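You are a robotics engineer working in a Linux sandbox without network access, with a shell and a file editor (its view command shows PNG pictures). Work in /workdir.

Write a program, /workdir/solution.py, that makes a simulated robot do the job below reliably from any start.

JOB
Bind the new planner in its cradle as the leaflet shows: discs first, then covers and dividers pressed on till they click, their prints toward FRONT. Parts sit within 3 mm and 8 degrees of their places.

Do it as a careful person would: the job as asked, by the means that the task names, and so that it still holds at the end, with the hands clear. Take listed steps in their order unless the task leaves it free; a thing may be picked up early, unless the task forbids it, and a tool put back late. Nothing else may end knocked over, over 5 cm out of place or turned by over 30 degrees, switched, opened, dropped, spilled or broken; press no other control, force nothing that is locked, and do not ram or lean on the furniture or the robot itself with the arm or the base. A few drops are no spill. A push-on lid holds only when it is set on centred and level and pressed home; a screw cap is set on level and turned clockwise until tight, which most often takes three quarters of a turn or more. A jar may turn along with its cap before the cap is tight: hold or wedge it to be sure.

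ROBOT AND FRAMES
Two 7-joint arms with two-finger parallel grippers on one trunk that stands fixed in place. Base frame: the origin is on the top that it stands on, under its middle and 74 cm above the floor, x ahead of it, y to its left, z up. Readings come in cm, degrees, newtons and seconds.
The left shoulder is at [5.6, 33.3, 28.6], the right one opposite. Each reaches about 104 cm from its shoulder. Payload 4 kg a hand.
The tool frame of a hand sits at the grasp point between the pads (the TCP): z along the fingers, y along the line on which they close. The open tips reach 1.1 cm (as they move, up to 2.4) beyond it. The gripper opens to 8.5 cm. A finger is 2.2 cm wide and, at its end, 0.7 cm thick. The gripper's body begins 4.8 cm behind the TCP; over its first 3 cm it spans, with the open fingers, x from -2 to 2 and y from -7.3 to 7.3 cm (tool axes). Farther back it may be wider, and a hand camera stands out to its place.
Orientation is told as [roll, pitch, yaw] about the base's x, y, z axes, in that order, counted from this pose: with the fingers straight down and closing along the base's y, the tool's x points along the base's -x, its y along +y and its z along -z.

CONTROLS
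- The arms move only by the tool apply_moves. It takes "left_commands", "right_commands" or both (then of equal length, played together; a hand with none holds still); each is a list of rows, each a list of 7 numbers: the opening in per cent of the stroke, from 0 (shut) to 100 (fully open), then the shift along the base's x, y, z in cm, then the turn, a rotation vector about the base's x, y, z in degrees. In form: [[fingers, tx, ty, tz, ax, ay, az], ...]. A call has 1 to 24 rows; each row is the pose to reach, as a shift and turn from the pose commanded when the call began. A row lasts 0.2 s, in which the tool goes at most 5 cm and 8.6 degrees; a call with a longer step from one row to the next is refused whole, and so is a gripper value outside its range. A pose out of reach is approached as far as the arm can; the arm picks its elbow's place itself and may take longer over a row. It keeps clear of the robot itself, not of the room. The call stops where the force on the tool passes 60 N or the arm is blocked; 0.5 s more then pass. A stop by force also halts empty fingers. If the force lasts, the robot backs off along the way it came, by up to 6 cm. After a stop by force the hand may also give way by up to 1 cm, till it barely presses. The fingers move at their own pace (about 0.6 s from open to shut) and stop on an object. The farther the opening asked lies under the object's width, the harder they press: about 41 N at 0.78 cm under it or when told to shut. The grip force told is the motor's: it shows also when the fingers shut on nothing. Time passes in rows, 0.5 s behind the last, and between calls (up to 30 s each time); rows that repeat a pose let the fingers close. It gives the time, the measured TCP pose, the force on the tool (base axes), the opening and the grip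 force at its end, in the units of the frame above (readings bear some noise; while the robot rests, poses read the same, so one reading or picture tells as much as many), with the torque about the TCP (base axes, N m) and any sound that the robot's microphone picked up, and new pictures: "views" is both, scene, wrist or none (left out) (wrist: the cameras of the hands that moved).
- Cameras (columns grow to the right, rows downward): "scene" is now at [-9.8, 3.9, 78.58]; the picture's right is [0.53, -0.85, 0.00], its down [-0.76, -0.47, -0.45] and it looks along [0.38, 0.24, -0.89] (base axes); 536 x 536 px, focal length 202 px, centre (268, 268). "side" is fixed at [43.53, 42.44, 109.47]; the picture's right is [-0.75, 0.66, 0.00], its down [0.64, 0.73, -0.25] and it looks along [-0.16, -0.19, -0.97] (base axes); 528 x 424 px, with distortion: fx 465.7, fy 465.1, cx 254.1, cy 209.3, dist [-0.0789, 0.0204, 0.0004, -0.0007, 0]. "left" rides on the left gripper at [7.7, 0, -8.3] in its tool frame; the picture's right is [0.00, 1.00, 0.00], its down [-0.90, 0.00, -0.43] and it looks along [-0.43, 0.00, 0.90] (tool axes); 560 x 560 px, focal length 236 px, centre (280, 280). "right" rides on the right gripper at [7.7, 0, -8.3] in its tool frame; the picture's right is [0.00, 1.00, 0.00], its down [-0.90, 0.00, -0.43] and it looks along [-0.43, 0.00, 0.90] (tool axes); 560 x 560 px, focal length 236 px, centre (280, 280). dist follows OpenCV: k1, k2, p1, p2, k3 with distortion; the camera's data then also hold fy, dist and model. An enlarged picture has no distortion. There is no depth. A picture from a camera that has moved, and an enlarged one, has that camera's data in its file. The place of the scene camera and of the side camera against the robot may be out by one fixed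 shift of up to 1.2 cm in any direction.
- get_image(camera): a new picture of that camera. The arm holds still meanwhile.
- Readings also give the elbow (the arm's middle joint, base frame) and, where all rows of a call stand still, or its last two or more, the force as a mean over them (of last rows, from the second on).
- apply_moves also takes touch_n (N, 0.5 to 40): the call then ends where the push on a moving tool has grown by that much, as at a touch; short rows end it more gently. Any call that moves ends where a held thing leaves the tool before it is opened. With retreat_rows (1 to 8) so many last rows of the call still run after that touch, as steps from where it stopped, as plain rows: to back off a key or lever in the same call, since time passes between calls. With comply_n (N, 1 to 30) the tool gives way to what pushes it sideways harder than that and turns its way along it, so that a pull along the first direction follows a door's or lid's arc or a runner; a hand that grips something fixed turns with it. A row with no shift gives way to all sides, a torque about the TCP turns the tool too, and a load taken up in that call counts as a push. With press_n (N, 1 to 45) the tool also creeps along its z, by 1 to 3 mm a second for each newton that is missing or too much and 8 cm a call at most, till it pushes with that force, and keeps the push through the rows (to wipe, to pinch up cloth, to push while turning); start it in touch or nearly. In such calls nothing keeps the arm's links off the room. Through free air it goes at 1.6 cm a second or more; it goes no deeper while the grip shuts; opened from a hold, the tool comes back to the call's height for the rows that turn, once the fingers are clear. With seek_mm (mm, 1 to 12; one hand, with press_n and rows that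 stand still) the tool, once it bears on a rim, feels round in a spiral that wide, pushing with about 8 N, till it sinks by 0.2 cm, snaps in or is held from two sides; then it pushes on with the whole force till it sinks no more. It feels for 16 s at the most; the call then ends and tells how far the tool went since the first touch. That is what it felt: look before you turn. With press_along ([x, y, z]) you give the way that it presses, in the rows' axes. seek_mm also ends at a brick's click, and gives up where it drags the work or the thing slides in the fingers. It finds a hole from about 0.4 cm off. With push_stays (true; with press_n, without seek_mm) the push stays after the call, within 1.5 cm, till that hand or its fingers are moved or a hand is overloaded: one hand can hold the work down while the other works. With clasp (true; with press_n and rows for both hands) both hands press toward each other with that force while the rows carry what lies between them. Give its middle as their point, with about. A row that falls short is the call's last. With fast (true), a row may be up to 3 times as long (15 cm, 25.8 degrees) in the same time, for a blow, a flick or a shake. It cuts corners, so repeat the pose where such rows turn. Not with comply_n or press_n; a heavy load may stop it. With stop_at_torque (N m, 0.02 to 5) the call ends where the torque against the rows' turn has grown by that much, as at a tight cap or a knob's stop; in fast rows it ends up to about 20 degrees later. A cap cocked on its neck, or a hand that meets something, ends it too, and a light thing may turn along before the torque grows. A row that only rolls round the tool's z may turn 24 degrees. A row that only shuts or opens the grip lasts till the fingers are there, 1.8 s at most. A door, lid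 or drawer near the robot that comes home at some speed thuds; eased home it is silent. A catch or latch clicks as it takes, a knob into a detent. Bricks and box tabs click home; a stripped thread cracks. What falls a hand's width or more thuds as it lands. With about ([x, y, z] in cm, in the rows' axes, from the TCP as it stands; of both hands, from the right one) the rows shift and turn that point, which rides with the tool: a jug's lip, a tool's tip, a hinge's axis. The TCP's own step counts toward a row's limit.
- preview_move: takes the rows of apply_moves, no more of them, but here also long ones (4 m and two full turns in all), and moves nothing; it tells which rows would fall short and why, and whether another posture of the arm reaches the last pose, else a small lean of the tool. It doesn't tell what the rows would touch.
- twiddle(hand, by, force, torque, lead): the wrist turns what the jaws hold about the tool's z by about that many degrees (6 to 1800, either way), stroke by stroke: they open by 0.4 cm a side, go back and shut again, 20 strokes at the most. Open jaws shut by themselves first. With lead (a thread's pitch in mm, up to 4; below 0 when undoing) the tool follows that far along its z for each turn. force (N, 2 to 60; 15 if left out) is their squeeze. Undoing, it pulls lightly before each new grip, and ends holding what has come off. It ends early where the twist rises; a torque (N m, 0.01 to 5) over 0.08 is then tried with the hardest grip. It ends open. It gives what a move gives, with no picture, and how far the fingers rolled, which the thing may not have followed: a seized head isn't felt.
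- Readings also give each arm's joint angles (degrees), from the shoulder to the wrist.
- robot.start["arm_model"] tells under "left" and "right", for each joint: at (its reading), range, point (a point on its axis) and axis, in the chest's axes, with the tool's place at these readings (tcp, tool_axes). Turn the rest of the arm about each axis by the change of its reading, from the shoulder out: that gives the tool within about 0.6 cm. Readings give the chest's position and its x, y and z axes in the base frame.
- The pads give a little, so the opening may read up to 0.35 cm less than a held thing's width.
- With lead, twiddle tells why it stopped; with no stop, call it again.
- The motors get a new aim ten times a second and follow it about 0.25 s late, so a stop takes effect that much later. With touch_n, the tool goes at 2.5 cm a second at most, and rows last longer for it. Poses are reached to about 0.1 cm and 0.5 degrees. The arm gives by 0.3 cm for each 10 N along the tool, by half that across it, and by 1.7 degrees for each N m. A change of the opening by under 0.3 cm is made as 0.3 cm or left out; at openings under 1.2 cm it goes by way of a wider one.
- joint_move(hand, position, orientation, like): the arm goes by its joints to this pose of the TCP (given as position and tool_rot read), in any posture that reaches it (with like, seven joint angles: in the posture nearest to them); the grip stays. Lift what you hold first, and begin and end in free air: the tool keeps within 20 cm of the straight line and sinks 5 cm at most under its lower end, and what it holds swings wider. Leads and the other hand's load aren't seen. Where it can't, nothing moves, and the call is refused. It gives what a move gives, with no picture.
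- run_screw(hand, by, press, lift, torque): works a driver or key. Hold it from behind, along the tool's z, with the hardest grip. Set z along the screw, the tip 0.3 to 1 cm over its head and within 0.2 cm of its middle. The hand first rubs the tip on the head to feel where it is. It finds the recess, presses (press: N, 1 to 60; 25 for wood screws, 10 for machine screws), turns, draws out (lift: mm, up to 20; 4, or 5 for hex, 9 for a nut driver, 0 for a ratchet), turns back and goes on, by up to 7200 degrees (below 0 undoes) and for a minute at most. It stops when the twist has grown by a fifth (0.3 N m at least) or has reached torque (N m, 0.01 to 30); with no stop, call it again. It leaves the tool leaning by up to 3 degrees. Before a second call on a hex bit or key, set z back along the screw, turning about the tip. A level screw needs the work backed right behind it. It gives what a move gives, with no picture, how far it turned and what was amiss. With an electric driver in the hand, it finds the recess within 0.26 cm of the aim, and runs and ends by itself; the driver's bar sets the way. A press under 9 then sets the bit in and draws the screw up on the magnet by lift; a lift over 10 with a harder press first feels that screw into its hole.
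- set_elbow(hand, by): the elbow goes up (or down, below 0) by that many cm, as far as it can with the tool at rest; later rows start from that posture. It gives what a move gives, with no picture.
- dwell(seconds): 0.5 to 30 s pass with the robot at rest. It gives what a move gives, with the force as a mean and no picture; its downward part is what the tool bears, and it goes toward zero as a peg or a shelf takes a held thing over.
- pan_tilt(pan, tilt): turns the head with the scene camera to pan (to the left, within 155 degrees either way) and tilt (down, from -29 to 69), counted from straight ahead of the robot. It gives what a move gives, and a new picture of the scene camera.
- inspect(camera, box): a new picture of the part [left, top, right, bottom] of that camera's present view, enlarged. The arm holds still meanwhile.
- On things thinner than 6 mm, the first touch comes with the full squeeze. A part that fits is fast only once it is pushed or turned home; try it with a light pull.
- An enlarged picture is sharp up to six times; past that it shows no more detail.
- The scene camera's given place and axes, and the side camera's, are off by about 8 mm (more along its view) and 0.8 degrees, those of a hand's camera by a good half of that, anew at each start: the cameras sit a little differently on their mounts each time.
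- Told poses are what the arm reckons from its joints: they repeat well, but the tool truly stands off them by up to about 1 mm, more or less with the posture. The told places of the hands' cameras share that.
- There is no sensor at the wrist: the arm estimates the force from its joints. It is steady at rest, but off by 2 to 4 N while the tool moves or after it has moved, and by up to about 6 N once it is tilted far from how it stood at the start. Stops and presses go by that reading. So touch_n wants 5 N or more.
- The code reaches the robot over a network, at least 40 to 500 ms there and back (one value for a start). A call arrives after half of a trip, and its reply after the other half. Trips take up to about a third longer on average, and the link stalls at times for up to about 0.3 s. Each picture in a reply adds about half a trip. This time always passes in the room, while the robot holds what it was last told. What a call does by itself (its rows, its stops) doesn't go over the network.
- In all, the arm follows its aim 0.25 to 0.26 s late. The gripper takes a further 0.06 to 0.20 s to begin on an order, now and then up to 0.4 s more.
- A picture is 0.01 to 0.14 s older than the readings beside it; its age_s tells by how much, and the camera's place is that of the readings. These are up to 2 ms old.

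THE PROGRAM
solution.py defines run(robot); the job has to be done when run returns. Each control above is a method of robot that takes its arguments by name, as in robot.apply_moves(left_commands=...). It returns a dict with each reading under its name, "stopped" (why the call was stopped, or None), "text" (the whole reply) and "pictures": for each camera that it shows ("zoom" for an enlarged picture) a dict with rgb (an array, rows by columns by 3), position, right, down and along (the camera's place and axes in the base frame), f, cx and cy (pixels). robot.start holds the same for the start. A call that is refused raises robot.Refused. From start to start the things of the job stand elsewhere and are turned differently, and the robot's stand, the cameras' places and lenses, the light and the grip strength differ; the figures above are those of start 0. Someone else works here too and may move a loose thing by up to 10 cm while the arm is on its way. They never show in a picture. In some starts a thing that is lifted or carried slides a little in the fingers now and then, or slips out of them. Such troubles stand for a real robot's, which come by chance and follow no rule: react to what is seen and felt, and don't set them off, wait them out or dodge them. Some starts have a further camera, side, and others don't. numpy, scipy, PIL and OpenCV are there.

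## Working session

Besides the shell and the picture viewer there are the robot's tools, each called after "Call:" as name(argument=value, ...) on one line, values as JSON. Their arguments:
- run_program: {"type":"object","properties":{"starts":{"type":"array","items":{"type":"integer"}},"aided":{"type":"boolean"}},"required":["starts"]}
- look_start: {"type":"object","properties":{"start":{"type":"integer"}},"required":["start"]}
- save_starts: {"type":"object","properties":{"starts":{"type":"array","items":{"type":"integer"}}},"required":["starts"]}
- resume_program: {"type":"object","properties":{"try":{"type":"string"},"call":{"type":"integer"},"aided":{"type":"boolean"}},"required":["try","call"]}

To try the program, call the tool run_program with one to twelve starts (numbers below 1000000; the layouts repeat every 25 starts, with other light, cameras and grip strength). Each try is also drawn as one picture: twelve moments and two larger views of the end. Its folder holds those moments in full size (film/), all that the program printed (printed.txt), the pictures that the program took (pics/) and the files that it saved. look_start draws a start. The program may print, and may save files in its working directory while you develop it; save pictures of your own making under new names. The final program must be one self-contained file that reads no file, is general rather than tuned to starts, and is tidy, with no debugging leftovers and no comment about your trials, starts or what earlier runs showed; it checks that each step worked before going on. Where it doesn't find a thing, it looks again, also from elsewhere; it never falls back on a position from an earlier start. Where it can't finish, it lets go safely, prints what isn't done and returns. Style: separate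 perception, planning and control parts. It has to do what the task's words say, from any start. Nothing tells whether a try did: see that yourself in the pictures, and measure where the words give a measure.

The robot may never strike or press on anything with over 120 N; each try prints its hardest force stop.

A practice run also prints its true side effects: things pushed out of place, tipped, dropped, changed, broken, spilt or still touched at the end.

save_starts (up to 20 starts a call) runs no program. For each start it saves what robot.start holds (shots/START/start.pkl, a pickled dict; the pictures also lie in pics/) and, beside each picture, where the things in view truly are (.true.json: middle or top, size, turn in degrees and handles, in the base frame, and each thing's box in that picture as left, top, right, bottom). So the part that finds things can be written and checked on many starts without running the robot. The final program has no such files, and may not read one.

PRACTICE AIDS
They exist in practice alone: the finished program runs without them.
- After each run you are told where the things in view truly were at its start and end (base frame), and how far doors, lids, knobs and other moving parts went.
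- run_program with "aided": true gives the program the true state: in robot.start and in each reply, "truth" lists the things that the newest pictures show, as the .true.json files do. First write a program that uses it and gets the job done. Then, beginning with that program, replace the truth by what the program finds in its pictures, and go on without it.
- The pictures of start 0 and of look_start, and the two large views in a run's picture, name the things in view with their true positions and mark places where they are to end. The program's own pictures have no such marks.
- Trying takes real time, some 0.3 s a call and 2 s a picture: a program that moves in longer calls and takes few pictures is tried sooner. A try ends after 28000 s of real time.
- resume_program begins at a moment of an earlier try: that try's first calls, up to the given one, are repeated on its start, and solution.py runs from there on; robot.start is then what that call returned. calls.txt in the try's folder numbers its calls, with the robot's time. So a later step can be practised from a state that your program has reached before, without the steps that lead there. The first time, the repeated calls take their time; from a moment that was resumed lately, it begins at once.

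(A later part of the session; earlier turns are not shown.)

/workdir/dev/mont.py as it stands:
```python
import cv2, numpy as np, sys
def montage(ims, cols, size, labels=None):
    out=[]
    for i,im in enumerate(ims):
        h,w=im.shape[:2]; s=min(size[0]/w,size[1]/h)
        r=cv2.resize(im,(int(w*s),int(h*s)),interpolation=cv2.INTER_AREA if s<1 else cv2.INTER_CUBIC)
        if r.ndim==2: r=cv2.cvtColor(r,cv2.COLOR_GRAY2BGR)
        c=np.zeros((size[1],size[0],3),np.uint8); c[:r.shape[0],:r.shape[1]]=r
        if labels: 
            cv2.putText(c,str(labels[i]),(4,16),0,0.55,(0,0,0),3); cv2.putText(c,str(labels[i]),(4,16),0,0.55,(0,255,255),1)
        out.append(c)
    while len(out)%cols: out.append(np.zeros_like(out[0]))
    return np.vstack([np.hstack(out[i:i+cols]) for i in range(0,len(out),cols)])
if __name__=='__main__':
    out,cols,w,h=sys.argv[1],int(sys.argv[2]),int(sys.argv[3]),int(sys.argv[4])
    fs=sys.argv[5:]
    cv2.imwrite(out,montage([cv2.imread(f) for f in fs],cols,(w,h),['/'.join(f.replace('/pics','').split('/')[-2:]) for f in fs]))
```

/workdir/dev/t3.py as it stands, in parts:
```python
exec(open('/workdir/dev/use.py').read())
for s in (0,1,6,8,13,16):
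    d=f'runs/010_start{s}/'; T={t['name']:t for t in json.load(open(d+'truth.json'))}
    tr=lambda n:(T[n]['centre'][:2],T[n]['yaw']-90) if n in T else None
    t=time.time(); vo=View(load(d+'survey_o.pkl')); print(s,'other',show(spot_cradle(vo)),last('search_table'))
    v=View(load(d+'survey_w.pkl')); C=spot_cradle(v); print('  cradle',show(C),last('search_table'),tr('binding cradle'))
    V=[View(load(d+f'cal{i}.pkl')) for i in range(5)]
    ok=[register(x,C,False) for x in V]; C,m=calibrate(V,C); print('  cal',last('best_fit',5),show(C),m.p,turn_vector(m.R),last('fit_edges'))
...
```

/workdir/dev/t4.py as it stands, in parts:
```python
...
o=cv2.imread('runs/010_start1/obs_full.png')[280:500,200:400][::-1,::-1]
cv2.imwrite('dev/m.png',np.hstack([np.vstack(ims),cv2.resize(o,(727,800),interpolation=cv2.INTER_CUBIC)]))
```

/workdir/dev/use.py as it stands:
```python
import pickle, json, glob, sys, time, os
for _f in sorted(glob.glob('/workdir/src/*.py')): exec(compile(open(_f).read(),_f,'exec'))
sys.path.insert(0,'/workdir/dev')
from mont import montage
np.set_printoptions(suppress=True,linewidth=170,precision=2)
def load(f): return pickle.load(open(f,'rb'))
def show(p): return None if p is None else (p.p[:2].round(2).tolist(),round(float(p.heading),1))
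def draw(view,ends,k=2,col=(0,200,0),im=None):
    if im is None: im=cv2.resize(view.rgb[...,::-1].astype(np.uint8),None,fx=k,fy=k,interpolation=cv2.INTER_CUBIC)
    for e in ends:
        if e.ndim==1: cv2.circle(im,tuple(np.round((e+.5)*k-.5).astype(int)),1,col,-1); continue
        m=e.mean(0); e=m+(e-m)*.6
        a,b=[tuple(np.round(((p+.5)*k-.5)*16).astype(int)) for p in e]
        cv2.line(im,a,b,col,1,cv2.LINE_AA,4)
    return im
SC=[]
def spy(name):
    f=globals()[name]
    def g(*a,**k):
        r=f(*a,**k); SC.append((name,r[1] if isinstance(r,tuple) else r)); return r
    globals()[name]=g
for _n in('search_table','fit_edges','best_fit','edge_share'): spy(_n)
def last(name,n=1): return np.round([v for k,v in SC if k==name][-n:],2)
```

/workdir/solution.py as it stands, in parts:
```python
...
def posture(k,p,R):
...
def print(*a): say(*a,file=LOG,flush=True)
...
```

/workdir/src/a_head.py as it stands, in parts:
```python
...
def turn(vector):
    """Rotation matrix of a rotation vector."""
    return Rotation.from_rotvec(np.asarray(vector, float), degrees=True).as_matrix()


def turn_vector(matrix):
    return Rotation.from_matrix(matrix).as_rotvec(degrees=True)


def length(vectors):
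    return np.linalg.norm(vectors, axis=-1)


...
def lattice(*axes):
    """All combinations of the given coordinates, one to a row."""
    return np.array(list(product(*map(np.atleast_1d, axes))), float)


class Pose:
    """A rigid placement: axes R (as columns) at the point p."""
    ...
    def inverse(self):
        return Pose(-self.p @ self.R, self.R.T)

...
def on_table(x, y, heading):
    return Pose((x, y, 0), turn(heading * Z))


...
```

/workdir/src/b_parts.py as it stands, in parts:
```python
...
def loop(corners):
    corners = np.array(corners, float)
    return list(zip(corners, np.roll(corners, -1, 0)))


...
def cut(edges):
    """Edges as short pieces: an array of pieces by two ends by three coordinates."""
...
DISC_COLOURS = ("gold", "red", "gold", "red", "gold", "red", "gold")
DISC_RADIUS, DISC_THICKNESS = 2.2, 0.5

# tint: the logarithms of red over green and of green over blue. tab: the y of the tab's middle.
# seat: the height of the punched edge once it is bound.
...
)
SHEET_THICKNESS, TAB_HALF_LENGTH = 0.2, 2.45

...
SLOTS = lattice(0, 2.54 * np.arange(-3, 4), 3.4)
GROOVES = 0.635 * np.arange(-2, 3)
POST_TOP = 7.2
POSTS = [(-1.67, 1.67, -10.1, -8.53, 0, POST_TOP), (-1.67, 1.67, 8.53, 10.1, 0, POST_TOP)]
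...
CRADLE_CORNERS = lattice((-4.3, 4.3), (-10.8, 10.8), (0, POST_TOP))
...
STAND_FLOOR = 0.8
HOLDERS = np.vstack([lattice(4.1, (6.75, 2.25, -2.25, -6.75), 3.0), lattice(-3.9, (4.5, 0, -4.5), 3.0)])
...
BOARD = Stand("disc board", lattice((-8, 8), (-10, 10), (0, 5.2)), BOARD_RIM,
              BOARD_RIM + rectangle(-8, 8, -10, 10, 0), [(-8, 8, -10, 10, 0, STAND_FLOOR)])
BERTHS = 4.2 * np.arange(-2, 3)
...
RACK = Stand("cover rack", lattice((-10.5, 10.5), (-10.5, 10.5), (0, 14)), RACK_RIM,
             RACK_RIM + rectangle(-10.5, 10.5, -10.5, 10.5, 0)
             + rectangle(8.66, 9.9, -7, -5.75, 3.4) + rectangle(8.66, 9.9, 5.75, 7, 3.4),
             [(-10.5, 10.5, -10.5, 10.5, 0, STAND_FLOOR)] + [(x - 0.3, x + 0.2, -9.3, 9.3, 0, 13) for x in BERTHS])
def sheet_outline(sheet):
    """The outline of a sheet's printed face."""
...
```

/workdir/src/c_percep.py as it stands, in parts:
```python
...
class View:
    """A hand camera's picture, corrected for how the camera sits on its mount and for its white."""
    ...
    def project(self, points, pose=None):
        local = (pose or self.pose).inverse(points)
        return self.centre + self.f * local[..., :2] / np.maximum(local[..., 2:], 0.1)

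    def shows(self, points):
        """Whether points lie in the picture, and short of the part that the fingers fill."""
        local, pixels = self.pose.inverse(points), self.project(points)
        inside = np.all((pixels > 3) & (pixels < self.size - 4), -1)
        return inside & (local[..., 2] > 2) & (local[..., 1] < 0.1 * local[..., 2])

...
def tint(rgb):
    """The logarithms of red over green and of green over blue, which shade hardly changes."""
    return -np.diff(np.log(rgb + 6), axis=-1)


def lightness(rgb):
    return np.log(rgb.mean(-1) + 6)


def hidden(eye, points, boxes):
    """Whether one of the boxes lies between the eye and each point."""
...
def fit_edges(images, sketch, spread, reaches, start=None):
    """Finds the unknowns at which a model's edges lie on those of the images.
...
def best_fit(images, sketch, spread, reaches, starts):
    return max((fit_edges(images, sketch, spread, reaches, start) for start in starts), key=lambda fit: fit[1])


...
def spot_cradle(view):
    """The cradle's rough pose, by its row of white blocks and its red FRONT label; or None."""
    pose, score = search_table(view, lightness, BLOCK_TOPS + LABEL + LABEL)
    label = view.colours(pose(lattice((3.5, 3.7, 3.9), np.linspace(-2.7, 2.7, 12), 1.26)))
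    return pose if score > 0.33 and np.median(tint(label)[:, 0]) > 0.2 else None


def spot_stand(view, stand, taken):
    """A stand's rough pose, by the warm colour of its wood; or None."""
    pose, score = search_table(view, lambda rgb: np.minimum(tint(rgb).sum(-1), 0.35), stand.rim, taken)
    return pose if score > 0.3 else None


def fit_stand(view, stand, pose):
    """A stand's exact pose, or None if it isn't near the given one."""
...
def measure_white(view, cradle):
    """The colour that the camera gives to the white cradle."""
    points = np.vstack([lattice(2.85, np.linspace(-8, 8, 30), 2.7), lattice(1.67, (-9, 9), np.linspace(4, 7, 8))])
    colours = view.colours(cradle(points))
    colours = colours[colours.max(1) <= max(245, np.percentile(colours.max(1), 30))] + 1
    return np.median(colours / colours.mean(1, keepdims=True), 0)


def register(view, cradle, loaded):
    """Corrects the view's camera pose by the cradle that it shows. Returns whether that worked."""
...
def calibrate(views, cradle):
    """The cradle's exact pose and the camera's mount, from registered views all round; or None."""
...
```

```bash
cd /workdir && cat >> src/c_percep.py <<'EOF'
def disc_masks(rgb):
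    """Which of the colours are those of a gold disc, and which those of a red one."""
    redness, yellowness = np.moveaxis(tint(rgb), -1, 0)
    return {"gold": (yellowness > 0.48) & (redness < 0.4) & (redness > 0), "red": redness > 0.6}


def read_discs(view, pose, centres):
    """The colour of the disc that stands at each of a fixture's places, or None where none does."""
    angles = np.radians(np.linspace(-30, 70, 21))
    rim = (DISC_RADIUS - 0.2) * np.stack([np.sin(angles), 0 * angles, np.cos(angles)], 1)
    colours = []
    for centre in centres:
        masks = disc_masks(view.colours(pose(centre + rim + lattice(0, (-0.2, 0, 0.2), 0)[:, None])))
        share, colour = max((mask.mean(1).max(), colour) for colour, mask in masks.items())
        colours.append(colour if share > 0.55 else None)
    return colours


def read_berths(view, rack):
    """The x of each sheet's berth in the full rack, by the strips of their faces that show."""
    looks = []
    for x in BERTHS:
        colours = view.colours(rack(lattice(x + np.linspace(0.5, 1.1, 4), np.linspace(-7, 7, 40), 11.5)))
        looks.append([*np.median(tint(colours), 0), np.median(lightness(colours)), 5 * tint(colours)[:, 0].std()])
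    expected = np.array([[*sheet.tint, sheet.lightness, sheet.patterned] for sheet in SHEETS])
    _, order = linear_sum_assignment(expected @ np.transpose(looks), maximize=True)
    return dict(zip(SHEETS, BERTHS[order]))


def face_tint(view, pose):
    """The prevailing tint on the face of a sheet at about this pose."""
    return np.median(tint(view.colours(pose(lattice(0, np.linspace(-7, 7, 30), np.linspace(3, 9, 15))))), 0)


def name_sheet(view, pose):
    """The sheet whose print the view shows at about this pose."""
    return min(SHEETS, key=lambda sheet: length(face_tint(view, pose) - sheet.tint))


def fit_sheet(view, sheet, pose, cradle):
    """The pose of a sheet that has shifted and turned in its own plane from the given one, or None."""
    pieces = cut(sheet_outline(sheet))
    obstacles = POSTS + [(-DISC_RADIUS, DISC_RADIUS, -8, 8, 0, 5.6)]
    pieces = pieces[view.shows(pose(pieces)).all(1)
                    & ~hidden(cradle.inverse(view.pose.p), (cradle.inverse @ pose)(pieces.mean(1)), obstacles)]
    # At the end nearest to the camera, the edges of the sheets behind crowd that of this one.
    plain = pieces[pieces[..., 1].mean(1) * np.sign(pose.inverse(view.pose.p)[1]) < sheet.half_length - 0.01]

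    def moved(unknowns):
        return pose @ Pose((0, unknowns[0], unknowns[1] + 6), turn(unknowns[2] * X)) @ Pose(-6 * Z)

    likeness = 100 * np.exp(-(length(tint(view.rgb) - face_tint(view, pose)) / 0.25) ** 2)
    rough, _ = best_fit([cv2.GaussianBlur(likeness, (0, 0), 1.5)], lambda three: [view.project(moved(three)(pieces))],
                        (1, 1, 6), (14, 10, 6, 4), lattice((-0.8, 0, 0.8), (-1.2, -0.4, 0.4), (-7, 0, 7)))
    exact, share = fit_edges([view.rgb], lambda three: [view.project(moved(three)(plain))], (1, 1, 6), (4, 3, 3), rough)
    return moved(exact) if share > 0.5 else None


EOF
python3 - <<'EOF'
s=open('/workdir/src/b_parts.py').read()
a=s.index('# tint: the'); b=s.index('SHEET_THICKNESS, TAB')
s=s[:a]+'''# tint and lightness: as measured by the functions of those names. tab: the y of the tab's middle.
# seat: the height of the punched edge once it is bound.
Sheet = namedtuple("Sheet", "name tint lightness patterned half_length shoulder height tab seat")
SHEETS = (  # from the back groove to the one at FRONT
    Sheet("plain cover", (-0.5, 0.3), 4.1, False, 9.3, 12.8, 12.8, None, 4.33),
    Sheet("December divider", (1.05, -0.1), 4.3, False, 8.9, 11.2, 13.1, 5.75, 4.52),
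    Sheet("November divider", (0.2, 1.0), 4.7, False, 8.9, 11.15, 13.05, 0.0, 4.55),
    Sheet("October divider", (-0.35, -0.35), 4.6, False, 8.9, 11.2, 13.1, -5.75, 4.52),
    Sheet("floral cover", (-0.3, 0.1), 4.6, True, 9.3, 12.8, 12.8, None, 4.33),
)
'''+s[b:]
open('/workdir/src/b_parts.py','w').write(s)
EOF
cat > src/d_plan.py <<'EOF'
# ======================================================================================
# Planning
# ======================================================================================

DOWN = np.diag([1.0, -1.0, -1.0])  # fingers down, closing along y, with the camera in front
TIP_REACH, FINGER_HALF_WIDTH, WRIST_SETBACK = 2.35, 1.1, 31.0
RELEASE_HEIGHT = POST_TOP - 1.0  # of a sheet's lower edge, when both its corners are in their grooves


def leaning(angle):
    """The hand leant to the front, with the fingers pointing down and back."""
    return turn(angle * Y) @ DOWN


def fingertips_at(point, axes):
    return Pose(point - TIP_REACH * axes[:, 2], axes)


def survey_poses(shoulder):
    """Places from which a hand overlooks its side of the table."""
    return [Pose((shoulder[0] + x, shoulder[1] * spread, z), DOWN)
            for x, spread, z in ((24, 1, 40), (26, 0.7, 32), (26, 1.5, 42))]


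def parking_pose(shoulder):
    return Pose((shoulder[0] + 39, shoulder[1] * 1.35, 38), DOWN)


# Places to look from, each in the frame of what is looked at.
CALIBRATION_POSES = [Pose((7, 0, 17), leaning(30))] + [Pose((4, 0, 24), turn(a * Z) @ DOWN) for a in (-80, 0, 80)]
SLOT_LOOKOUT = Pose((6, 0, 17), leaning(20))
RACK_LOOKOUT = Pose((8, 0, 36), leaning(10))
BOARD_LOOKOUT = Pose((5, 8, 22), leaning(15))


def watching_pose(cradle, shoulder):
    """Where the free hand watches the sheets from: in front of the cradle, toward its own side."""
    side = np.sign(cradle.inverse(shoulder)[1])
    return cradle @ on_table(0, 0, 35 * side) @ Pose((25, 0, 23.5), leaning(55))


def waiting_pose(cradle, shoulder):
    """Where the free hand waits, clear of the working arm."""
    return watching_pose(cradle, shoulder) + (4, 30 * np.sign(shoulder[1]), 3)


def posture_for(pose, shoulder):
    """Rough joint angles for a pose, with the elbow over the line from shoulder to wrist."""
    wrist = pose(-WRIST_SETBACK * Z) - shoulder
    bearing, mirror = np.degrees(np.arctan2(wrist[1], wrist[0])), -np.sign(shoulder[1])
    roll = (pose.heading - bearing + 180) % 360 - 180
    return [mirror * bearing, 30, 0, 90, 0, 80, mirror * roll]


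def elbow_room(pose, shoulder):
    """How far a pose is from folding the arm against itself."""
    local = pose.inverse(shoulder)
    return min(length(local + WRIST_SETBACK * Z) - 24.5, 2 * (length(local[:2]) - 11.2))


def next_disc(in_slots, on_board, cradle, board):
    """The holder to take from and the slot to fill, or None if the board has no disc that is wanted."""
    for holder in np.argsort(length(board(HOLDERS) - cradle(30 * X))):
        for slot in (0, 6, 1, 5, 2, 4, 3):
            if in_slots[slot] is None and on_board[holder] == DISC_COLOURS[slot]:
                return holder, slot
    return None


def disc_plan(slot):
    """The grasp in the disc's frame, and where the disc is let go in the cradle's.

    Beside a post there is no room for a finger: such a disc is held by its front and let roll in.
    """
    axes = leaning(30)
    if slot in (0, len(SLOTS) - 1):
        return fingertips_at(0.8 * X + FINGER_HALF_WIDTH * axes[:, 0], axes), Pose(SLOTS[slot] + (1.0, 0, 1.1))
    return fingertips_at(-0.5 * axes[:, 2], axes), Pose(SLOTS[slot] + (-0.1, 0, 0.15))


def groove_pose(cradle, sheet, height):
    return cradle @ Pose((GROOVES[SHEETS.index(sheet)], 0, height))


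def sheet_grasp(sheet, depth, places, shoulder):
    """A hold of the sheet's top, in its frame, that leaves the arm room at all the sheet's places.

    The lower corner of the fingertips lies at the given depth under the top.
    """
    best, best_merit = None, -np.inf
    spots = np.arange(-5, 6) if sheet.tab is None else sheet.tab + np.array([-1.0, 0.0, 1.0])
    for y, roll in product(spots, range(-15, 16, 3)):
        corner = FINGER_HALF_WIDTH * abs(np.sin(np.radians(roll)))
        grasp = fingertips_at((0, y, sheet.height - depth + corner), turn(roll * X) @ turn(90 * Z) @ DOWN)
        room = min(elbow_room(place @ grasp, shoulder) for place in places)
        merit = min(room, 2.0) - 0.06 * abs(y) - 0.02 * abs(roll)
        if merit > best_merit:
            best, best_merit = grasp, merit
    return best


def grip_depth(sheet):
    """The deepest grip at which the fingers stay over the sheets that are already bound."""
    cover_top = SHEETS[0].seat + SHEETS[0].height
    return 2.0 if sheet is SHEETS[0] else RELEASE_HEIGHT + sheet.height - cover_top - 0.3


EOF
cat > src/e_control.py <<'EOF'
# ======================================================================================
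# Control
# ======================================================================================

ZERO_AXES = np.diag([-1.0, 1.0, -1.0])  # the tool's axes at a roll, pitch and yaw of zero


class Trouble(Exception):
    """The job can't go on."""


class Slipped(Exception):
    """The fingers don't hold what they should."""


class Link:
    """The calls to the robot, with its newest readings and the sounds that it has heard."""

    def __init__(self, robot):
        self.robot, self.readings, self.sounds = robot, dict(robot.start), []

    def call(self, control, **arguments):
        reply = getattr(self.robot, control)(**arguments)
        self.readings.update(reply)
        if reply.get("heard"):
            self.sounds.append(str(reply["heard"]))
        return reply

    def heard_click(self):
        return any("snap" in sound or "click" in sound for sound in self.sounds)


def interpolate(start, goals, step):
    """The poses, a row apart, from the start through the goals; each with the goals then left."""
    for number, goal in enumerate(goals):
        shift, spin = goal.p - start.p, turn_vector(goal.R @ start.R.T)
        count = int(max(length(shift) / step, length(spin) / 8)) + 1
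        for k in range(1, count + 1):
            yield Pose(start.p + shift * k / count, turn(spin * k / count) @ start.R), goals[number + k // count:]
        start = goal


class Arm:
    """One arm with its gripper and camera."""

    def __init__(self, link, side):
        self.link, self.side = link, side
        start = link.readings
        self.shoulder = (start["chest position"]
                         + np.array(start["arm_model"][side]["point"][0]) @ np.array(start["chest axes"]))
        self.opening = 100
        self.mount, self.white = Pose(), 1.0
        self.frame = View(link.call("get_image", camera=side)["pictures"][side])
        self.camera = self.pose.inverse @ self.frame.told

    @property
    def pose(self):
        angles = self.link.readings[self.side + "_tool_rot"]
        return Pose(self.link.readings[self.side + "_position"],
                    Rotation.from_euler("xyz", angles, degrees=True).as_matrix() @ ZERO_AXES)

    @property
    def gap(self):
        return self.link.readings[self.side + "_finger_gap"]

    def look(self, points=None):
        """A new view, enlarged to the points if some are given."""
        if points is None:
            return View(self.link.call("get_image", camera=self.side)["pictures"][self.side], self.mount, self.white)
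        pixels = self.frame.project(points, self.pose @ self.camera @ self.mount)
        side = int(min(np.ptp(pixels, axis=0).max() + 24, *self.frame.size))
        left, top = np.clip((pixels.min(0) + pixels.max(0) - side) / 2, 0, self.frame.size - side).astype(int).tolist()
        reply = self.link.call("inspect", camera=self.side, box=[left, top, left + side, top + side])
        return View(reply["pictures"]["zoom"], self.mount, self.white)

    def move(self, *goals, opening=None, step=4.5, touch=None):
        """Goes straight through the goals. With touch (N) it may end early; returns whether it did."""
        self.opening = self.opening if opening is None else opening
        while goals:
            start = self.pose
            way = list(interpolate(start, goals, step))[:20]
            rows = [[self.opening, *(pose.p - start.p).tolist(), *turn_vector(pose.R @ start.R.T).tolist()]
                    for pose, _ in way]
            options = {"touch_n": touch} if touch else {}
            stopped = self.link.call("apply_moves", **{self.side + "_commands": rows}, **options)["stopped"]
            end, goals = way[-1]
            if stopped and "left the tool" in stopped:
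                raise Slipped()
            if stopped and touch:
                return True
            if stopped or length(self.pose.p - end.p) > 2.5:
                raise Trouble(f"the {self.side} arm didn't get to {end.p.round(1)} ({stopped or 'out of reach'})")
        return False

    def swing(self, goal):
        """Goes through free air by the joints, into a good posture."""
        angles = Rotation.from_matrix(goal.R @ ZERO_AXES).as_euler("xyz", degrees=True)
        try:
            self.link.call("joint_move", hand=self.side, position=goal.p.tolist(), orientation=angles.tolist(),
                           like=[float(angle) for angle in posture_for(goal, self.shoulder)])
        except self.link.robot.Refused:
            pass
        if length(self.pose.p - goal.p) > 1 or length(turn_vector(goal.R @ self.pose.R.T)) > 3:
            self.move(goal)

    def settle(self, goal, points):
        """Corrects the pose till the points, which ride with the tool, are where the goal puts them."""
        for _ in range(5):
            if length(self.pose(points) - goal(points)).max() < 0.05:
                return
            self.move(goal, step=1.5)

    def fingers(self, opening):
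        self.opening = opening
        self.link.call("apply_moves", **{self.side + "_commands": [[opening, 0, 0, 0, 0, 0, 0]] * 2})

    def check_hold(self, thickness):
        if not 0.5 * thickness < self.gap < thickness + 0.3:
            raise Slipped()


EOF
cat > src/f_job.py <<'EOF'
# ======================================================================================
# The job
# ======================================================================================

class Job:
    def __init__(self, robot):
        self.link = Link(robot)
        self.hand, self.watcher = Arm(self.link, "left"), Arm(self.link, "right")
        self.cradle = None
        self.stands = {}
        self.berths = {}
        self.in_slots = [None] * len(SLOTS)
        self.bound = []

    def do(self):
        self.find_cradle()
        self.measure_cradle()
        self.find_stands()
        self.set_discs()
        self.bind_sheets()

    # ---- Finding things

    def find_cradle(self):
        """Overlooks the table with both hands, and gives the work to the arm nearest to the cradle."""
        arms = [self.hand, self.watcher]
        for poses in zip(*(survey_poses(arm.shoulder) for arm in arms)):
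            for arm, pose in zip(arms, poses):
                arm.swing(pose)
            for arm, other in (arms, arms[::-1]):
                self.cradle = spot_cradle(arm.look())
                if self.cradle and self.cradle.p[1] * arm.shoulder[1] > 0:
                    self.hand, self.watcher = arm, other
                    self.watcher.swing(parking_pose(other.shoulder))
                    return
        raise Trouble("the cradle wasn't found")

    def measure_cradle(self):
        """Looks at the cradle from all round, which also tells how the camera sits on the hand."""
        for height in (0, 3):
            views = []
            for pose in CALIBRATION_POSES:
                self.hand.move(self.cradle @ pose + height * Z, opening=100)
                view = self.hand.look(self.cradle(CRADLE_CORNERS))
                if register(view, self.cradle, loaded=False):
                    views.append(view)
            result = calibrate(views, self.cradle) if len(views) >= 3 else None
            if result:
                self.hand.white = measure_white(views[0], self.cradle)
                self.cradle, self.hand.mount = result
                return
            self.find_cradle()
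        raise Trouble("the cradle couldn't be measured")

    def find_stands(self):
        for pose in survey_poses(self.hand.shoulder):
            self.hand.move(pose, opening=100)
            view, found = self.hand.look(), {}
            for stand in (BOARD, RACK):
                taken = [self.cradle.p] + [other.p for other in found.values() if other]
                found[stand.name] = spot_stand(view, stand, taken)
            if all(found.values()):
                self.stands = found
                return
        raise Trouble("the disc board and the cover rack weren't both found")

    def measure_stand(self, stand, lookout):
        """A stand's pose as it is now, and the view that shows it."""
        for height in (0, 3, 6):
            pose = self.stands[stand.name]
            self.hand.move(pose @ lookout + height * Z)
            view = self.hand.look(pose(stand.corners))
            pose = self.stands[stand.name] = fit_stand(view, stand, pose)
            if pose:
                return pose, view
            self.find_stands()
        raise Trouble(f"the {stand.name} couldn't be measured")

    # ---- The discs

    def set_discs(self):
        for _ in range(3 * len(SLOTS)):
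            self.hand.move(self.cradle @ SLOT_LOOKOUT)
            self.in_slots = read_discs(self.hand.look(self.cradle(CRADLE_CORNERS)), self.cradle, SLOTS)
            if tuple(self.in_slots) == DISC_COLOURS:
                return
            board, view = self.measure_stand(BOARD, BOARD_LOOKOUT)
            choice = next_disc(self.in_slots, read_discs(view, board, HOLDERS), self.cradle, board)
            if choice is None:
                break
            try:
                self.set_disc(board @ Pose(HOLDERS[choice[0]]), choice[1])
            except Slipped:
                self.hand.move(self.hand.pose + 5 * Z, opening=22)
        raise Trouble("a disc is missing")

    def set_disc(self, disc, slot):
        hand = self.hand
        grasp, release = disc_plan(slot)
        pick, place = disc @ grasp, self.cradle @ release @ grasp
        hand.move(pick + 5 * Z, opening=22)
        if hand.move(pick, step=0.5, touch=10):
            raise Slipped()
        hand.fingers(0)
        hand.check_hold(DISC_THICKNESS)
        staging = self.cradle @ Pose((7.5, SLOTS[slot][1], 8.3)) @ grasp
        way_in = self.cradle @ Pose((7.5, np.clip(self.cradle.inverse(disc.p)[1], -15, 15), 8.3)) @ grasp
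        hand.move(pick + 5.3 * Z, way_in, staging, place + 3 * Z)
        hand.check_hold(DISC_THICKNESS)
        hand.move(place, step=0.5, touch=8)
        hand.fingers(15)
        back = hand.pose @ Pose(-3 * Z)
        hand.move(back, back + 5 * Z, step=2.5)

    # ---- The covers and dividers

    def bind_sheets(self):
        self.hand.move(self.cradle @ Pose((8, 0, 34), DOWN))
        self.watcher.swing(waiting_pose(self.cradle, self.watcher.shoulder))
        for sheet in SHEETS:
            for _ in range(4):
                try:
                    grasp = self.take_sheet(sheet)
                    self.insert_sheet(sheet, grasp)
                    break
                except Slipped:
                    self.hand.move(self.hand.pose + 5 * Z, opening=30)
            else:
                raise Trouble(f"the {sheet.name} couldn't be taken")
            self.press_sheet(sheet)
            self.bound.append(sheet)

    def take_sheet(self, sheet):
        hand = self.hand
        self.watcher.move(waiting_pose(self.cradle, self.watcher.shoulder))
        rack, view = self.measure_stand(RACK, RACK_LOOKOUT)
        self.berths = self.berths or read_berths(view, rack)
        berth = rack @ Pose((self.berths[sheet], 0, STAND_FLOOR))
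        grasp = sheet_grasp(sheet, grip_depth(sheet), [berth, groove_pose(self.cradle, sheet, RELEASE_HEIGHT)],
                            hand.shoulder)
        hand.move(berth @ grasp + 4 * Z, opening=30)
        if hand.move(berth @ grasp, step=0.5, touch=10):
            raise Slipped()
        hand.fingers(0)
        hand.check_hold(SHEET_THICKNESS)
        hand.move(berth @ grasp + 15.5 * Z, self.cradle @ Pose((5, 0, 16.3)) @ grasp)
        hand.move(self.cradle @ Pose((4, 0, POST_TOP + 2.5)) @ grasp,
                  groove_pose(self.cradle, sheet, POST_TOP + 2.5) @ grasp, step=2.5)
        hand.check_hold(SHEET_THICKNESS)
        return grasp

    def watch_sheet(self, sheet, expected):
        """The pose of a sheet over the cradle, as the free hand sees it."""
        lookout = watching_pose(self.cradle, self.watcher.shoulder)
        for shift in ((0, 0, 0), (3, 0, 2), (0, 0, -3)):
            if length(self.watcher.pose.p - lookout.p - shift) > 0.5:
                self.watcher.move(lookout + shift)
            view = self.watcher.look(np.vstack([self.cradle(CRADLE_CORNERS), expected(sheet_outline(sheet))[:, 0]]))
            if register(view, self.cradle, loaded=True):
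                view.rgb /= measure_white(view, self.cradle)
                pose = fit_sheet(view, sheet, expected, self.cradle)
                if pose and name_sheet(view, pose) is sheet:
                    return pose
        raise Trouble(f"the {sheet.name} isn't seen over the cradle with its print toward FRONT")

    def measure_grasp(self, sheet, grasp):
        self.hand.check_hold(SHEET_THICKNESS)
        return self.watch_sheet(sheet, self.hand.pose @ grasp.inverse).inverse @ self.hand.pose

    def insert_sheet(self, sheet, grasp):
        hand = self.hand
        corners = lattice(0, (-sheet.half_length, sheet.half_length), 0)
        self.link.sounds.clear()
        for offset in (0, 0, 0.08, -0.08, 0.15, -0.15):
            groove = groove_pose(self.cradle, sheet, 0) @ Pose(offset * X)
            grasp = self.measure_grasp(sheet, grasp)
            hand.settle((groove + (POST_TOP + 0.4) * Z) @ grasp, grasp.inverse(corners))
            hand.move((groove + RELEASE_HEIGHT * Z) @ grasp, step=0.3, touch=6)
            grasp = self.measure_grasp(sheet, grasp)
            heights = (hand.pose @ grasp.inverse)(corners)[:, 2]
            if heights.max() < POST_TOP - 0.6 and np.ptp(heights) < 0.5:
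                hand.fingers(20)
                return
            hand.move(hand.pose + (POST_TOP + 1.5 - heights.min()) * Z, step=1.5)
        raise Trouble(f"the {sheet.name} doesn't go into its grooves")

    def press_sheet(self, sheet):
        hand = self.hand
        seat = groove_pose(self.cradle, sheet, sheet.seat)
        hand.move(hand.pose + 2 * Z)
        self.watch_sheet(sheet, seat)
        press = seat @ sheet_grasp(sheet, 0, [seat + -1.5 * Z], hand.shoulder)
        hand.move(press + 1.5 * Z, opening=0)
        for force in (15, 25, 35, 40):
            hand.move(press + (-0.5 - 0.05 * force) * Z, step=0.3, touch=force)
            hand.move(press + 1.5 * Z)
            if self.link.heard_click():
                break
        else:
            raise Trouble(f"the {sheet.name} didn't click")
        self.watch_sheet(sheet, seat)
        hand.move(press + (4, 0, 8))


def run(robot):
    job = Job(robot)
    try:
        job.do()
    except (Trouble, robot.Refused) as reason:
        print("Not done:", reason)
EOF
cat > dev/wrap.py <<'EOF'


# ---------------- dev logging ----------------
import time as _time, pickle as _pickle, traceback as _tb
np.set_printoptions(suppress=True,linewidth=200,precision=2)
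_LOG=open('log.txt','w'); _SC={}; _ST={'n':0,'job':None}
def _log(*a): print(*a,file=_LOG,flush=True)
def _fmt(r):
    if isinstance(r,Pose): return f'<{r.p} {turn_vector(r.R)}>'
    if isinstance(r,(Sheet,Stand)): return r.name
    if isinstance(r,dict): return {_fmt(k):_fmt(v) for k,v in r.items()}
    if isinstance(r,(tuple,list)): return '('+' '.join(str(_fmt(x)) for x in r)+')'
    if isinstance(r,(float,np.floating)): return round(float(r),2)
    if isinstance(r,View): return 'view'
    return r
def _spy(name,score=None,extra=None):
    if name not in globals(): return
    f=globals()[name]
    def g(*a,**k):
        r=f(*a,**k); _SC[name]=r
        if score!='quiet': _log('  *',name,_fmt(r),_fmt(_SC[score][1]) if score in _SC else '',extra(r,*a) if extra else '')
        return r
    globals()[name]=g
for _n in('search_table','fit_edges','best_fit'): _spy(_n,'quiet')
for _n,_s in(('spot_cradle','search_table'),('spot_stand','search_table'),('fit_stand','best_fit'),('register','best_fit'),('calibrate','fit_edges'),('read_discs',None),('read_berths',None),('next_disc',None),('sheet_grasp',None),('stand_in_place',None),('find_strays',None),('fit_disc',None),('stray_plan',None),('discs_seated',None)): _spy(_n,_s)
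_spy('name_sheet',None,lambda r,v,p:face_tint(v,p))
_spy('fit_sheet','fit_edges',lambda r,v,s,p,c:'' if r is None else f'REL {_fmt(c.inverse@r)} MOVED {_fmt(p.inverse@r)}')
class _R:
    def __init__(s,r): s.r=r; s.start=r.start; s.Refused=r.Refused
    def __getattr__(s,name):
        def f(**k):
            _ST['n']+=1
            try: r=getattr(s.r,name)(**k)
            except s.r.Refused as e: _log(_ST['n'],name,'REFUSED',e); raise
            h=k.get('hand') or k.get('camera') or ('left' if 'left_commands' in k else 'right')
            if name in('get_image','inspect'):
                j=_ST['job']; a=[x for x in(j.hand,j.watcher) if x.side==h][0] if j else None
                p=list(r['pictures'].values())[0]
                _pickle.dump(dict(pic=p,mount=(a.mount.p,a.mount.R) if a else None,white=a.white if a else 1,truth=r.get('truth'),cradle=(j.cradle.p,j.cradle.R) if j and j.cradle else None,stands={n:(q.p,q.R) for n,q in j.stands.items() if q} if j else None),open(f"v{_ST['n']:03d}.pkl",'wb'))
                _log(_ST['n'],name,h,_tb.extract_stack()[-4].name,r.get('heard') or '')
            elif name=='preview_move': _log(_ST['n'],name,r['text'][:300])
            else:
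                notes=[l for l in r['text'].split('\n') if l and not l.startswith(('left_','right_','time_s','chest','head','truth')) and 'allow a turn' not in l]
                who=[x.name for x in _tb.extract_stack()[:-2] if x.name not in('move','swing','fingers')][-1]
                _log(_ST['n'],who,'J' if name=='joint_move' else '',h[0],r['time_s'],r[h+'_position'],r[h+'_tool_rot'],'F',r[h+'_ft_force'],'gap',r[h+'_finger_gap'],'q',np.round(r[h+'_joint angles']).astype(int),*(['STOP',r['stopped']] if r['stopped'] else []),*[x[:110] for x in notes])
            return r
        return f
_run=run; _init=Job.__init__
def _i(s,r): _init(s,r); _ST['job']=s
Job.__init__=_i
def run(robot):
    try: _run(_R(robot))
    except BaseException: _log(_tb.format_exc()); raise
    j=_ST['job']; _log('END',j.in_slots,[s.name for s in j.bound],j.link.readings['time_s'])
EOF
cat > dev/build.sh <<'EOF'
#!/bin/bash
cd /workdir; if [ "$1" = final ]; then cat src/*.py > solution.py; else cat src/*.py dev/wrap.py $@ > solution.py; fi; python3 -m py_compile solution.py && wc -l solution.py
EOF
chmod +x dev/build.sh; dev/build.sh; python3 -c "
import pickle
d=pickle.load(open('shots/0/start.pkl','rb')); print(d['arm_model']['left']['point'],d['chest position'])"; df -h /workdir | tail -1
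```

```text
919 solution.py
[[6.0, 33.0, -12.83], [5.57, 33.32, 0.0], [10.43, 40.8, 19.07], [16.42, 47.78, 38.0], [19.54, 67.9, 33.47], [20.83, 78.17, 31.24], [20.85, 78.17, 14.5]] [0.0, -0.02, 28.56]
/dev/vda        252G  2.0G   80G   3% /
```

Call:
run_program(starts=[1], aided=true)

```text
start 1: the program ran to its end; ended at 180 s after 111 calls; force stops 0; side effects: pl back is still touched; picture: runs/011_start1/film.png
truly, at the start (base frame, cm): binding cradle middle [18.0, 33.0, 3.6], turned 90.0 degrees; gold binding disc middle [24.9, 9.2, 3.0], turned -171.0 degrees; red binding disc middle [26.9, -4.2, 3.0], turned -171.0 degrees; gold binding disc middle [17.3, 5.7, 3.0], turned -171.0 degrees; red binding disc middle [18.0, 1.3, 3.0], turned -171.0 degrees; gold binding disc middle [26.2, 0.3, 3.0], turned -171.0 degrees; red binding disc middle [25.6, 4.7, 3.0], turned -171.0 degrees; gold binding disc middle [18.7, -3.1, 3.0], turned -171.0 degrees; plain cover middle [25.5, 65.7, 7.2], turned 121.0 degrees; december divider middle [18.2, 61.4, 7.4], turned 121.0 degrees; november divider middle [28.8, 67.6, 7.3], turned 121.0 degrees; october divider middle [14.3, 59.1, 7.4], turned 121.0 degrees; floral cover middle [21.9, 63.5, 7.2], turned 121.0 degrees; disc board middle [21.9, 1.9, 1.0], turned 99.0 degrees; cover rack middle [21.7, 63.4, 1.7], turned 121.0 degrees
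truly, at the end (base frame, cm): binding cradle middle [18.0, 33.0, 3.6], turned 90.0 degrees; gold binding disc middle [18.1, 25.3, 3.4], turned 0.0 degrees; red binding disc middle [18.1, 38.0, 3.4], turned 180.0 degrees; gold binding disc middle [18.2, 30.4, 3.4], turned 180.0 degrees; red binding disc middle [18.0, 33.0, 3.4], turned 180.0 degrees; gold binding disc middle [18.2, 40.6, 3.4], turned 0.0 degrees; red binding disc middle [17.9, 27.9, 3.4], turned 180.0 degrees; gold binding disc middle [18.0, 35.5, 3.4], turned -180.0 degrees; plain cover middle [16.8, 32.8, 16.0], turned 90.0 degrees; december divider middle [18.2, 61.4, 7.4], turned 121.0 degrees; november divider middle [28.8, 67.6, 7.3], turned 121.0 degrees; october divider middle [14.3, 59.1, 7.4], turned 121.0 degrees; floral cover middle [21.9, 63.5, 7.2], turned 121.0 degrees; disc board middle [21.9, 1.8, 1.0], turned 99.0 degrees; binding leaflet middle [-13.0, 31.9, 13.3], turned 80.0 degrees; cover rack middle [21.7, 63.4, 1.7], turned 121.0 degrees
Not done: the plain cover isn't seen over the cradle with its print toward FRONT
```

```bash
cd /workdir
sed -n '1,48p' runs/011_start1/log.txt | cut -c1-190; echo ...; tail -32 runs/011_start1/log.txt | cut -c1-190
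```

```text
1 get_image left __init__ 
2 get_image right __init__ 
3 find_cradle J l 5.2 [29.99, 32.99, 39.99] [-0.1, 0.1, -179.8] F [-1.0, -0.1, 0.9] gap 8.53 q [ -6 -10  -5  98  -1  92   1]
4 find_cradle J r 12.6 [29.96, -32.98, 39.96] [0.2, 0.2, -179.9] F [0.8, 0.7, 0.9] gap 8.53 q [ -8 -10  -6  98  -1  92   2]
5 get_image left find_cradle 
  * spot_cradle <[18.9  32.68  0.  ] [0. 0. 0.]> 0.53 
6 find_cradle J r 15.1 [45.0, -44.6, 37.97] [0.0, -0.1, 179.9] F [1.3, -0.3, 0.7] gap 8.53 q [-27  14 -14  78   3  89  13]
7 measure_cradle  l 17.0 [25.89, 32.68, 16.93] [0.1, -30.2, 179.9] F [-1.3, -2.3, 0.5] gap 8.53 q [ -4  22  -5 119   1  70  -2]
8 inspect left measure_cradle 
  * register True 0.94 
9 measure_cradle  l 20.1 [22.93, 32.63, 24.05] [0.0, 0.0, 99.6] F [-1.0, -1.3, 0.2] gap 8.53 q [ -5 -15  -4 132  -1  63  82]
10 inspect left measure_cradle 
  * register True 0.93 
11 measure_cradle  l 23.2 [22.89, 32.68, 24.07] [0.2, 0.0, -179.8] F [-0.7, -0.2, 0.4] gap 8.53 q [-25 -16 -18 132  -6  64  10]
12 inspect left measure_cradle 
  * register True 0.91 
13 measure_cradle  l 26.2 [22.87, 32.7, 23.96] [0.0, 0.2, -99.9] F [-2.7, 1.0, -0.6] gap 8.53 q [-47 -19 -32 132 -11  65 -60]
14 inspect left measure_cradle 
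  * register True 0.94 
  * calibrate (<[18.1  32.88  0.  ] [0.   0.   0.42]> <[-0.34  0.37 -0.05] [0.07 0.22 0.07]>) 0.92 
15 find_stands  l 29.4 [30.0, 33.02, 40.01] [-0.1, 0.0, 179.7] F [-0.6, 0.2, -1.3] gap 8.53 q [-26 -10 -20  98  -3  92   7]
16 get_image left find_stands 
  * spot_stand <[22.2   2.05  0.  ] [ 0.  0. 10.]> 0.68 
  * spot_stand <[22.2  63.55  0.  ] [ 0.  0. 28.]> 0.56 
17 set_discs  l 32.0 [24.05, 32.85, 16.96] [-0.2, -20.1, -179.5] F [0.3, -1.2, 0.2] gap 8.53 q [-23  13 -27 127   5  61  -8]
18 inspect left set_discs 
  * read_discs (None None None None None None None)  
19 measure_stand  l 34.0 [25.79, 10.8, 22.03] [0.0, -15.2, -169.9] F [-0.8, 0.2, -0.7] gap 8.53 q [  7  15 -36 112  -4  65 -51]
20 inspect left measure_stand 
  * fit_stand <[21.97  1.74  0.  ] [0.   0.   9.11]> 0.92 
  * read_discs (gold red gold red gold red gold)  
  * next_disc (0 0)  
21 set_disc  l 35.9 [27.76, 9.52, 9.44] [0.0, -29.9, -170.7] F [-0.5, 0.1, 0.4] gap 1.83 q [  8  42 -32 109   0  56 -46]
22 set_disc  l 38.4 [27.86, 9.58, 4.52] [-0.1, -29.9, -170.7] F [0.1, -0.9, 1.6] gap 1.83 q [  9  48 -30 110   2  49 -46]
23 set_disc  l 39.8 [27.86, 9.57, 4.52] [0.0, -29.9, -171.2] F [0.8, -1.2, 2.1] gap 0.53 q [ 10  48 -30 110   2  49 -45]
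24 set_disc  l 41.9 [22.1, 25.33, 8.99] [0.1, -29.9, -179.6] F [0.2, 0.0, 0.0] gap 0.47 q [-10  34 -31 128   8  51 -28]
25 set_disc  l 43.9 [22.12, 25.27, 6.02] [-0.1, -30.0, -179.6] F [0.6, 1.3, 1.4] gap 0.47 q [ -7  39 -28 129  11  45 -30]
26 set_disc  l 45.0 [22.11, 25.18, 6.0] [-0.1, -30.0, -179.6] F [-0.1, -0.1, -0.6] gap 1.27 q [ -7  39 -29 129  11  45 -30]
27 set_disc  l 46.6 [23.61, 25.19, 13.56] [-0.1, -29.9, -179.6] F [-0.1, -1.1, 0.1] gap 1.27 q [-13  29 -34 123   5  61 -26]
28 set_discs  l 48.3 [24.15, 32.86, 17.05] [0.2, -20.2, -179.5] F [-0.3, -0.1, 0.0] gap 1.27 q [-28  14 -33 127   6  62 -10]
29 inspect left set_discs 
  * read_discs (gold None None None None None None)  
30 measure_stand  l 50.9 [25.64, 10.55, 21.95] [-0.2, -15.1, -170.7] F [1.1, 0.1, -0.2] gap 1.27 q [  3  17 -43 111  -1  65 -54]
31 inspect left measure_stand 
  * fit_stand <[21.98  1.75  0.  ] [0.   0.   9.11]> 0.85 
  * read_discs (None red gold red gold red gold)  
  * next_disc (1 1)  
32 set_disc  l 52.4 [27.05, 4.81, 10.46] [0.1, -30.0, -171.0] F [-1.2, -0.2, 1.4] gap 1.89 q [ 10  44 -38 104   2  58 -55]
...
94 set_discs  l 148.0 [24.09, 32.92, 17.02] [0.0, -20.5, -179.7] F [-0.7, 1.1, -0.6] gap 1.27 q [-50  24 -65 126  18  65 -27]
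95 inspect left set_discs 
  * read_discs (gold red gold red gold red gold)  
96 bind_sheets  l 150.5 [26.12, 33.0, 34.0] [0.2, 0.0, -179.5] F [-0.1, -0.2, -1.9] gap 1.27 q [-67 -23 -40 112 -15  86  30]
97 bind_sheets J r 154.4 [42.65, -11.26, 26.5] [-0.1, -54.9, 145.7] F [2.0, 1.8, 0.9] gap 8.53 q [ -4  47 -22  71 -24 101 -48]
98 take_sheet  r 155.4 [42.77, -11.41, 26.5] [-0.2, -54.9, 145.7] F [1.9, -0.2, 0.9] gap 8.53 q [ -4  47 -22  70 -24 102 -48]
99 measure_stand  l 158.3 [29.36, 67.28, 36.11] [-0.1, -9.9, -151.9] F [-0.1, -0.4, -0.4] gap 1.27 q [-72  24 -31  71  15  98  15]
100 inspect left measure_stand 
  * fit_stand <[21.81 63.37  0.  ] [ 0.    0.   31.01]> 0.95 
  * read_berths {'plain cover': 4.2, 'December divider': -4.2, 'November divider': 8.4, 'October divider': -8.4, 'floral cover': 0.0}  
  * sheet_grasp <[ 0.   -5.   13.15] [127.28 127.28   0.  ]>  
101 take_sheet  l 162.2 [27.94, 61.22, 17.83] [0.0, -0.3, -59.1] F [-0.5, 0.7, 0.0] gap 2.6 q [-64  17 -14 114   5  50 -74]
102 take_sheet  l 164.3 [27.96, 61.32, 13.87] [0.2, 0.0, -59.0] F [-0.4, 0.8, 0.7] gap 2.6 q [-62  21 -13 117   7  42 -76]
103 take_sheet  l 165.7 [27.94, 61.33, 13.98] [0.2, 0.1, -59.0] F [-1.6, 0.9, 0.4] gap 0.25 q [-62  21 -13 117   7  43 -76]
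104 take_sheet  l 169.4 [23.22, 27.98, 29.5] [-0.2, -0.1, -89.3] F [0.7, 0.8, -1.2] gap 0.25 q [-49 -25 -38 122 -15  79 -74]
105 take_sheet  l 173.8 [16.84, 27.75, 22.76] [0.1, 0.2, -89.8] F [-0.1, -0.7, -0.9] gap 0.25 q [   7  -23  -11  138   -4   65 -105]
106 watch_sheet  r 176.5 [38.64, 18.69, 23.5] [0.1, -55.4, 145.1] F [1.8, -1.4, 1.2] gap 8.53 q [ 26  60 -23  51 -33  88 -70]
107 inspect right watch_sheet 
  * register True 0.89 
  * fit_sheet <[16.85 32.61  9.63] [ 0.26 -0.1   0.2 ]> 0.98 REL <[-1.26 -0.26  9.63] [ 0.26 -0.1  -0.22]> MOVED <[ 0.   -0.19  0.01] [ 0.06 -0.   -0.  ]>
  * name_sheet floral cover  [-0.34  0.19]
108 watch_sheet  r 177.7 [41.69, 18.65, 25.41] [0.7, -54.7, 144.7] F [1.8, 1.1, 0.1] gap 8.53 q [ 27  63 -22  39 -33  96 -75]
109 inspect right watch_sheet 
  * register True 0.89 
  * fit_sheet <[16.85 32.62  9.64] [ 0.25 -0.1   0.2 ]> 1.0 REL <[-1.26 -0.24  9.64] [ 0.25 -0.1  -0.22]> MOVED <[ 0.   -0.17  0.01] [ 0.05  0.   -0.  ]>
  * name_sheet floral cover  [-0.34  0.19]
110 watch_sheet  r 179.8 [38.66, 18.8, 20.63] [-0.2, -55.0, 145.4] F [2.6, -0.5, 1.5] gap 8.53 q [ 26  61 -23  53 -33  86 -68]
111 inspect right watch_sheet 
  * register True 0.88 
  * fit_sheet <[16.85 32.62  9.63] [ 0.22 -0.1   0.2 ]> 0.99 REL <[-1.26 -0.25  9.63] [ 0.22 -0.1  -0.22]> MOVED <[ 0.   -0.18  0.  ] [ 0.02 -0.   -0.  ]>
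  * name_sheet floral cover  [-0.34  0.19]
END ['gold', 'red', 'gold', 'red', 'gold', 'red', 'gold'] [] 179.8
```

```bash
cd /workdir && cat > dev/t5.py <<'EOF'
exec(open('/workdir/dev/use.py').read())
ims=[]
CAM=Pose([7.7,0,-8.3],Rotation.from_matrix(np.array([[0,1,0],[-.9033,0,-.429],[-.429,0,.9033]]).T).as_matrix())
for s in (1,):
    d=f'runs/010_start{s}/'
    v=View(load(d+'survey_w.pkl')); C=spot_cradle(v)
    V=[View(load(d+f'cal{i}.pkl')) for i in range(5)]
    ok=[register(x,C,False) for x in V]; C,m=calibrate(V,C)
    v=View(load(d+'survey_o.pkl'),m); tool=v.told@CAM.inverse
    E=[]
    for sg in(-1,1):
        for y in(4.25,4.95): E+=loop([(x,sg*y,z) for x,z in((-1.1,-2.7),(1.1,-2.7),(1.1,1.1),(-1.1,1.1))])
    v.rgb=255*(v.rgb/255)**.6
    im=draw(v,v.project(tool(cut(E))),k=7)[300*7:420*7,130*7:430*7]
    ims.append(im)
cv2.imwrite('dev/m.png',cv2.resize(np.vstack(ims),None,fx=.8,fy=.8))
EOF
python3 dev/t5.py; grep -h "^left\|^right" runs/008_start1/log.txt | sed -E 's/.* q (\[[^]]*\]).*/\1/' | awk 'NR%12==0'
```

```text
[16.1, 31.3, 4.5, 126.5, -10.5, 52.2, -3.0]
[-3.1, 23.8, 13.3, 124.5, 3.2, 60.9, 14.2]
[31.0, 30.3, 1.2, 104.5, -15.7, 72.7, -21.5]
[46.6, 36.9, -2.8, 105.5, -27.9, 57.6, -38.7]
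[38.8, 38.2, -3.1, 121.6, -30.9, 44.4, -24.4]
[43.3, 40.3, -2.4, 114.4, -30.7, 48.1, -29.0]
[-68.0, 31.3, 9.6, 98.6, -17.5, 62.6, -34.7]
[-55.1, 1.1, -0.8, 106.8, 0.2, 72.0, -35.6]
[-58.6, -7.9, -5.4, 137.6, -10.8, 62.5, -30.6]
[-38.0, -15.4, -1.4, 139.6, -13.6, 65.6, -46.6]
[-31.2, -19.0, -55.8, 136.4, -5.5, 59.4, -109.3]
[-29.0, -17.8, 8.4, 124.8, -9.2, 81.9, -51.3]
```

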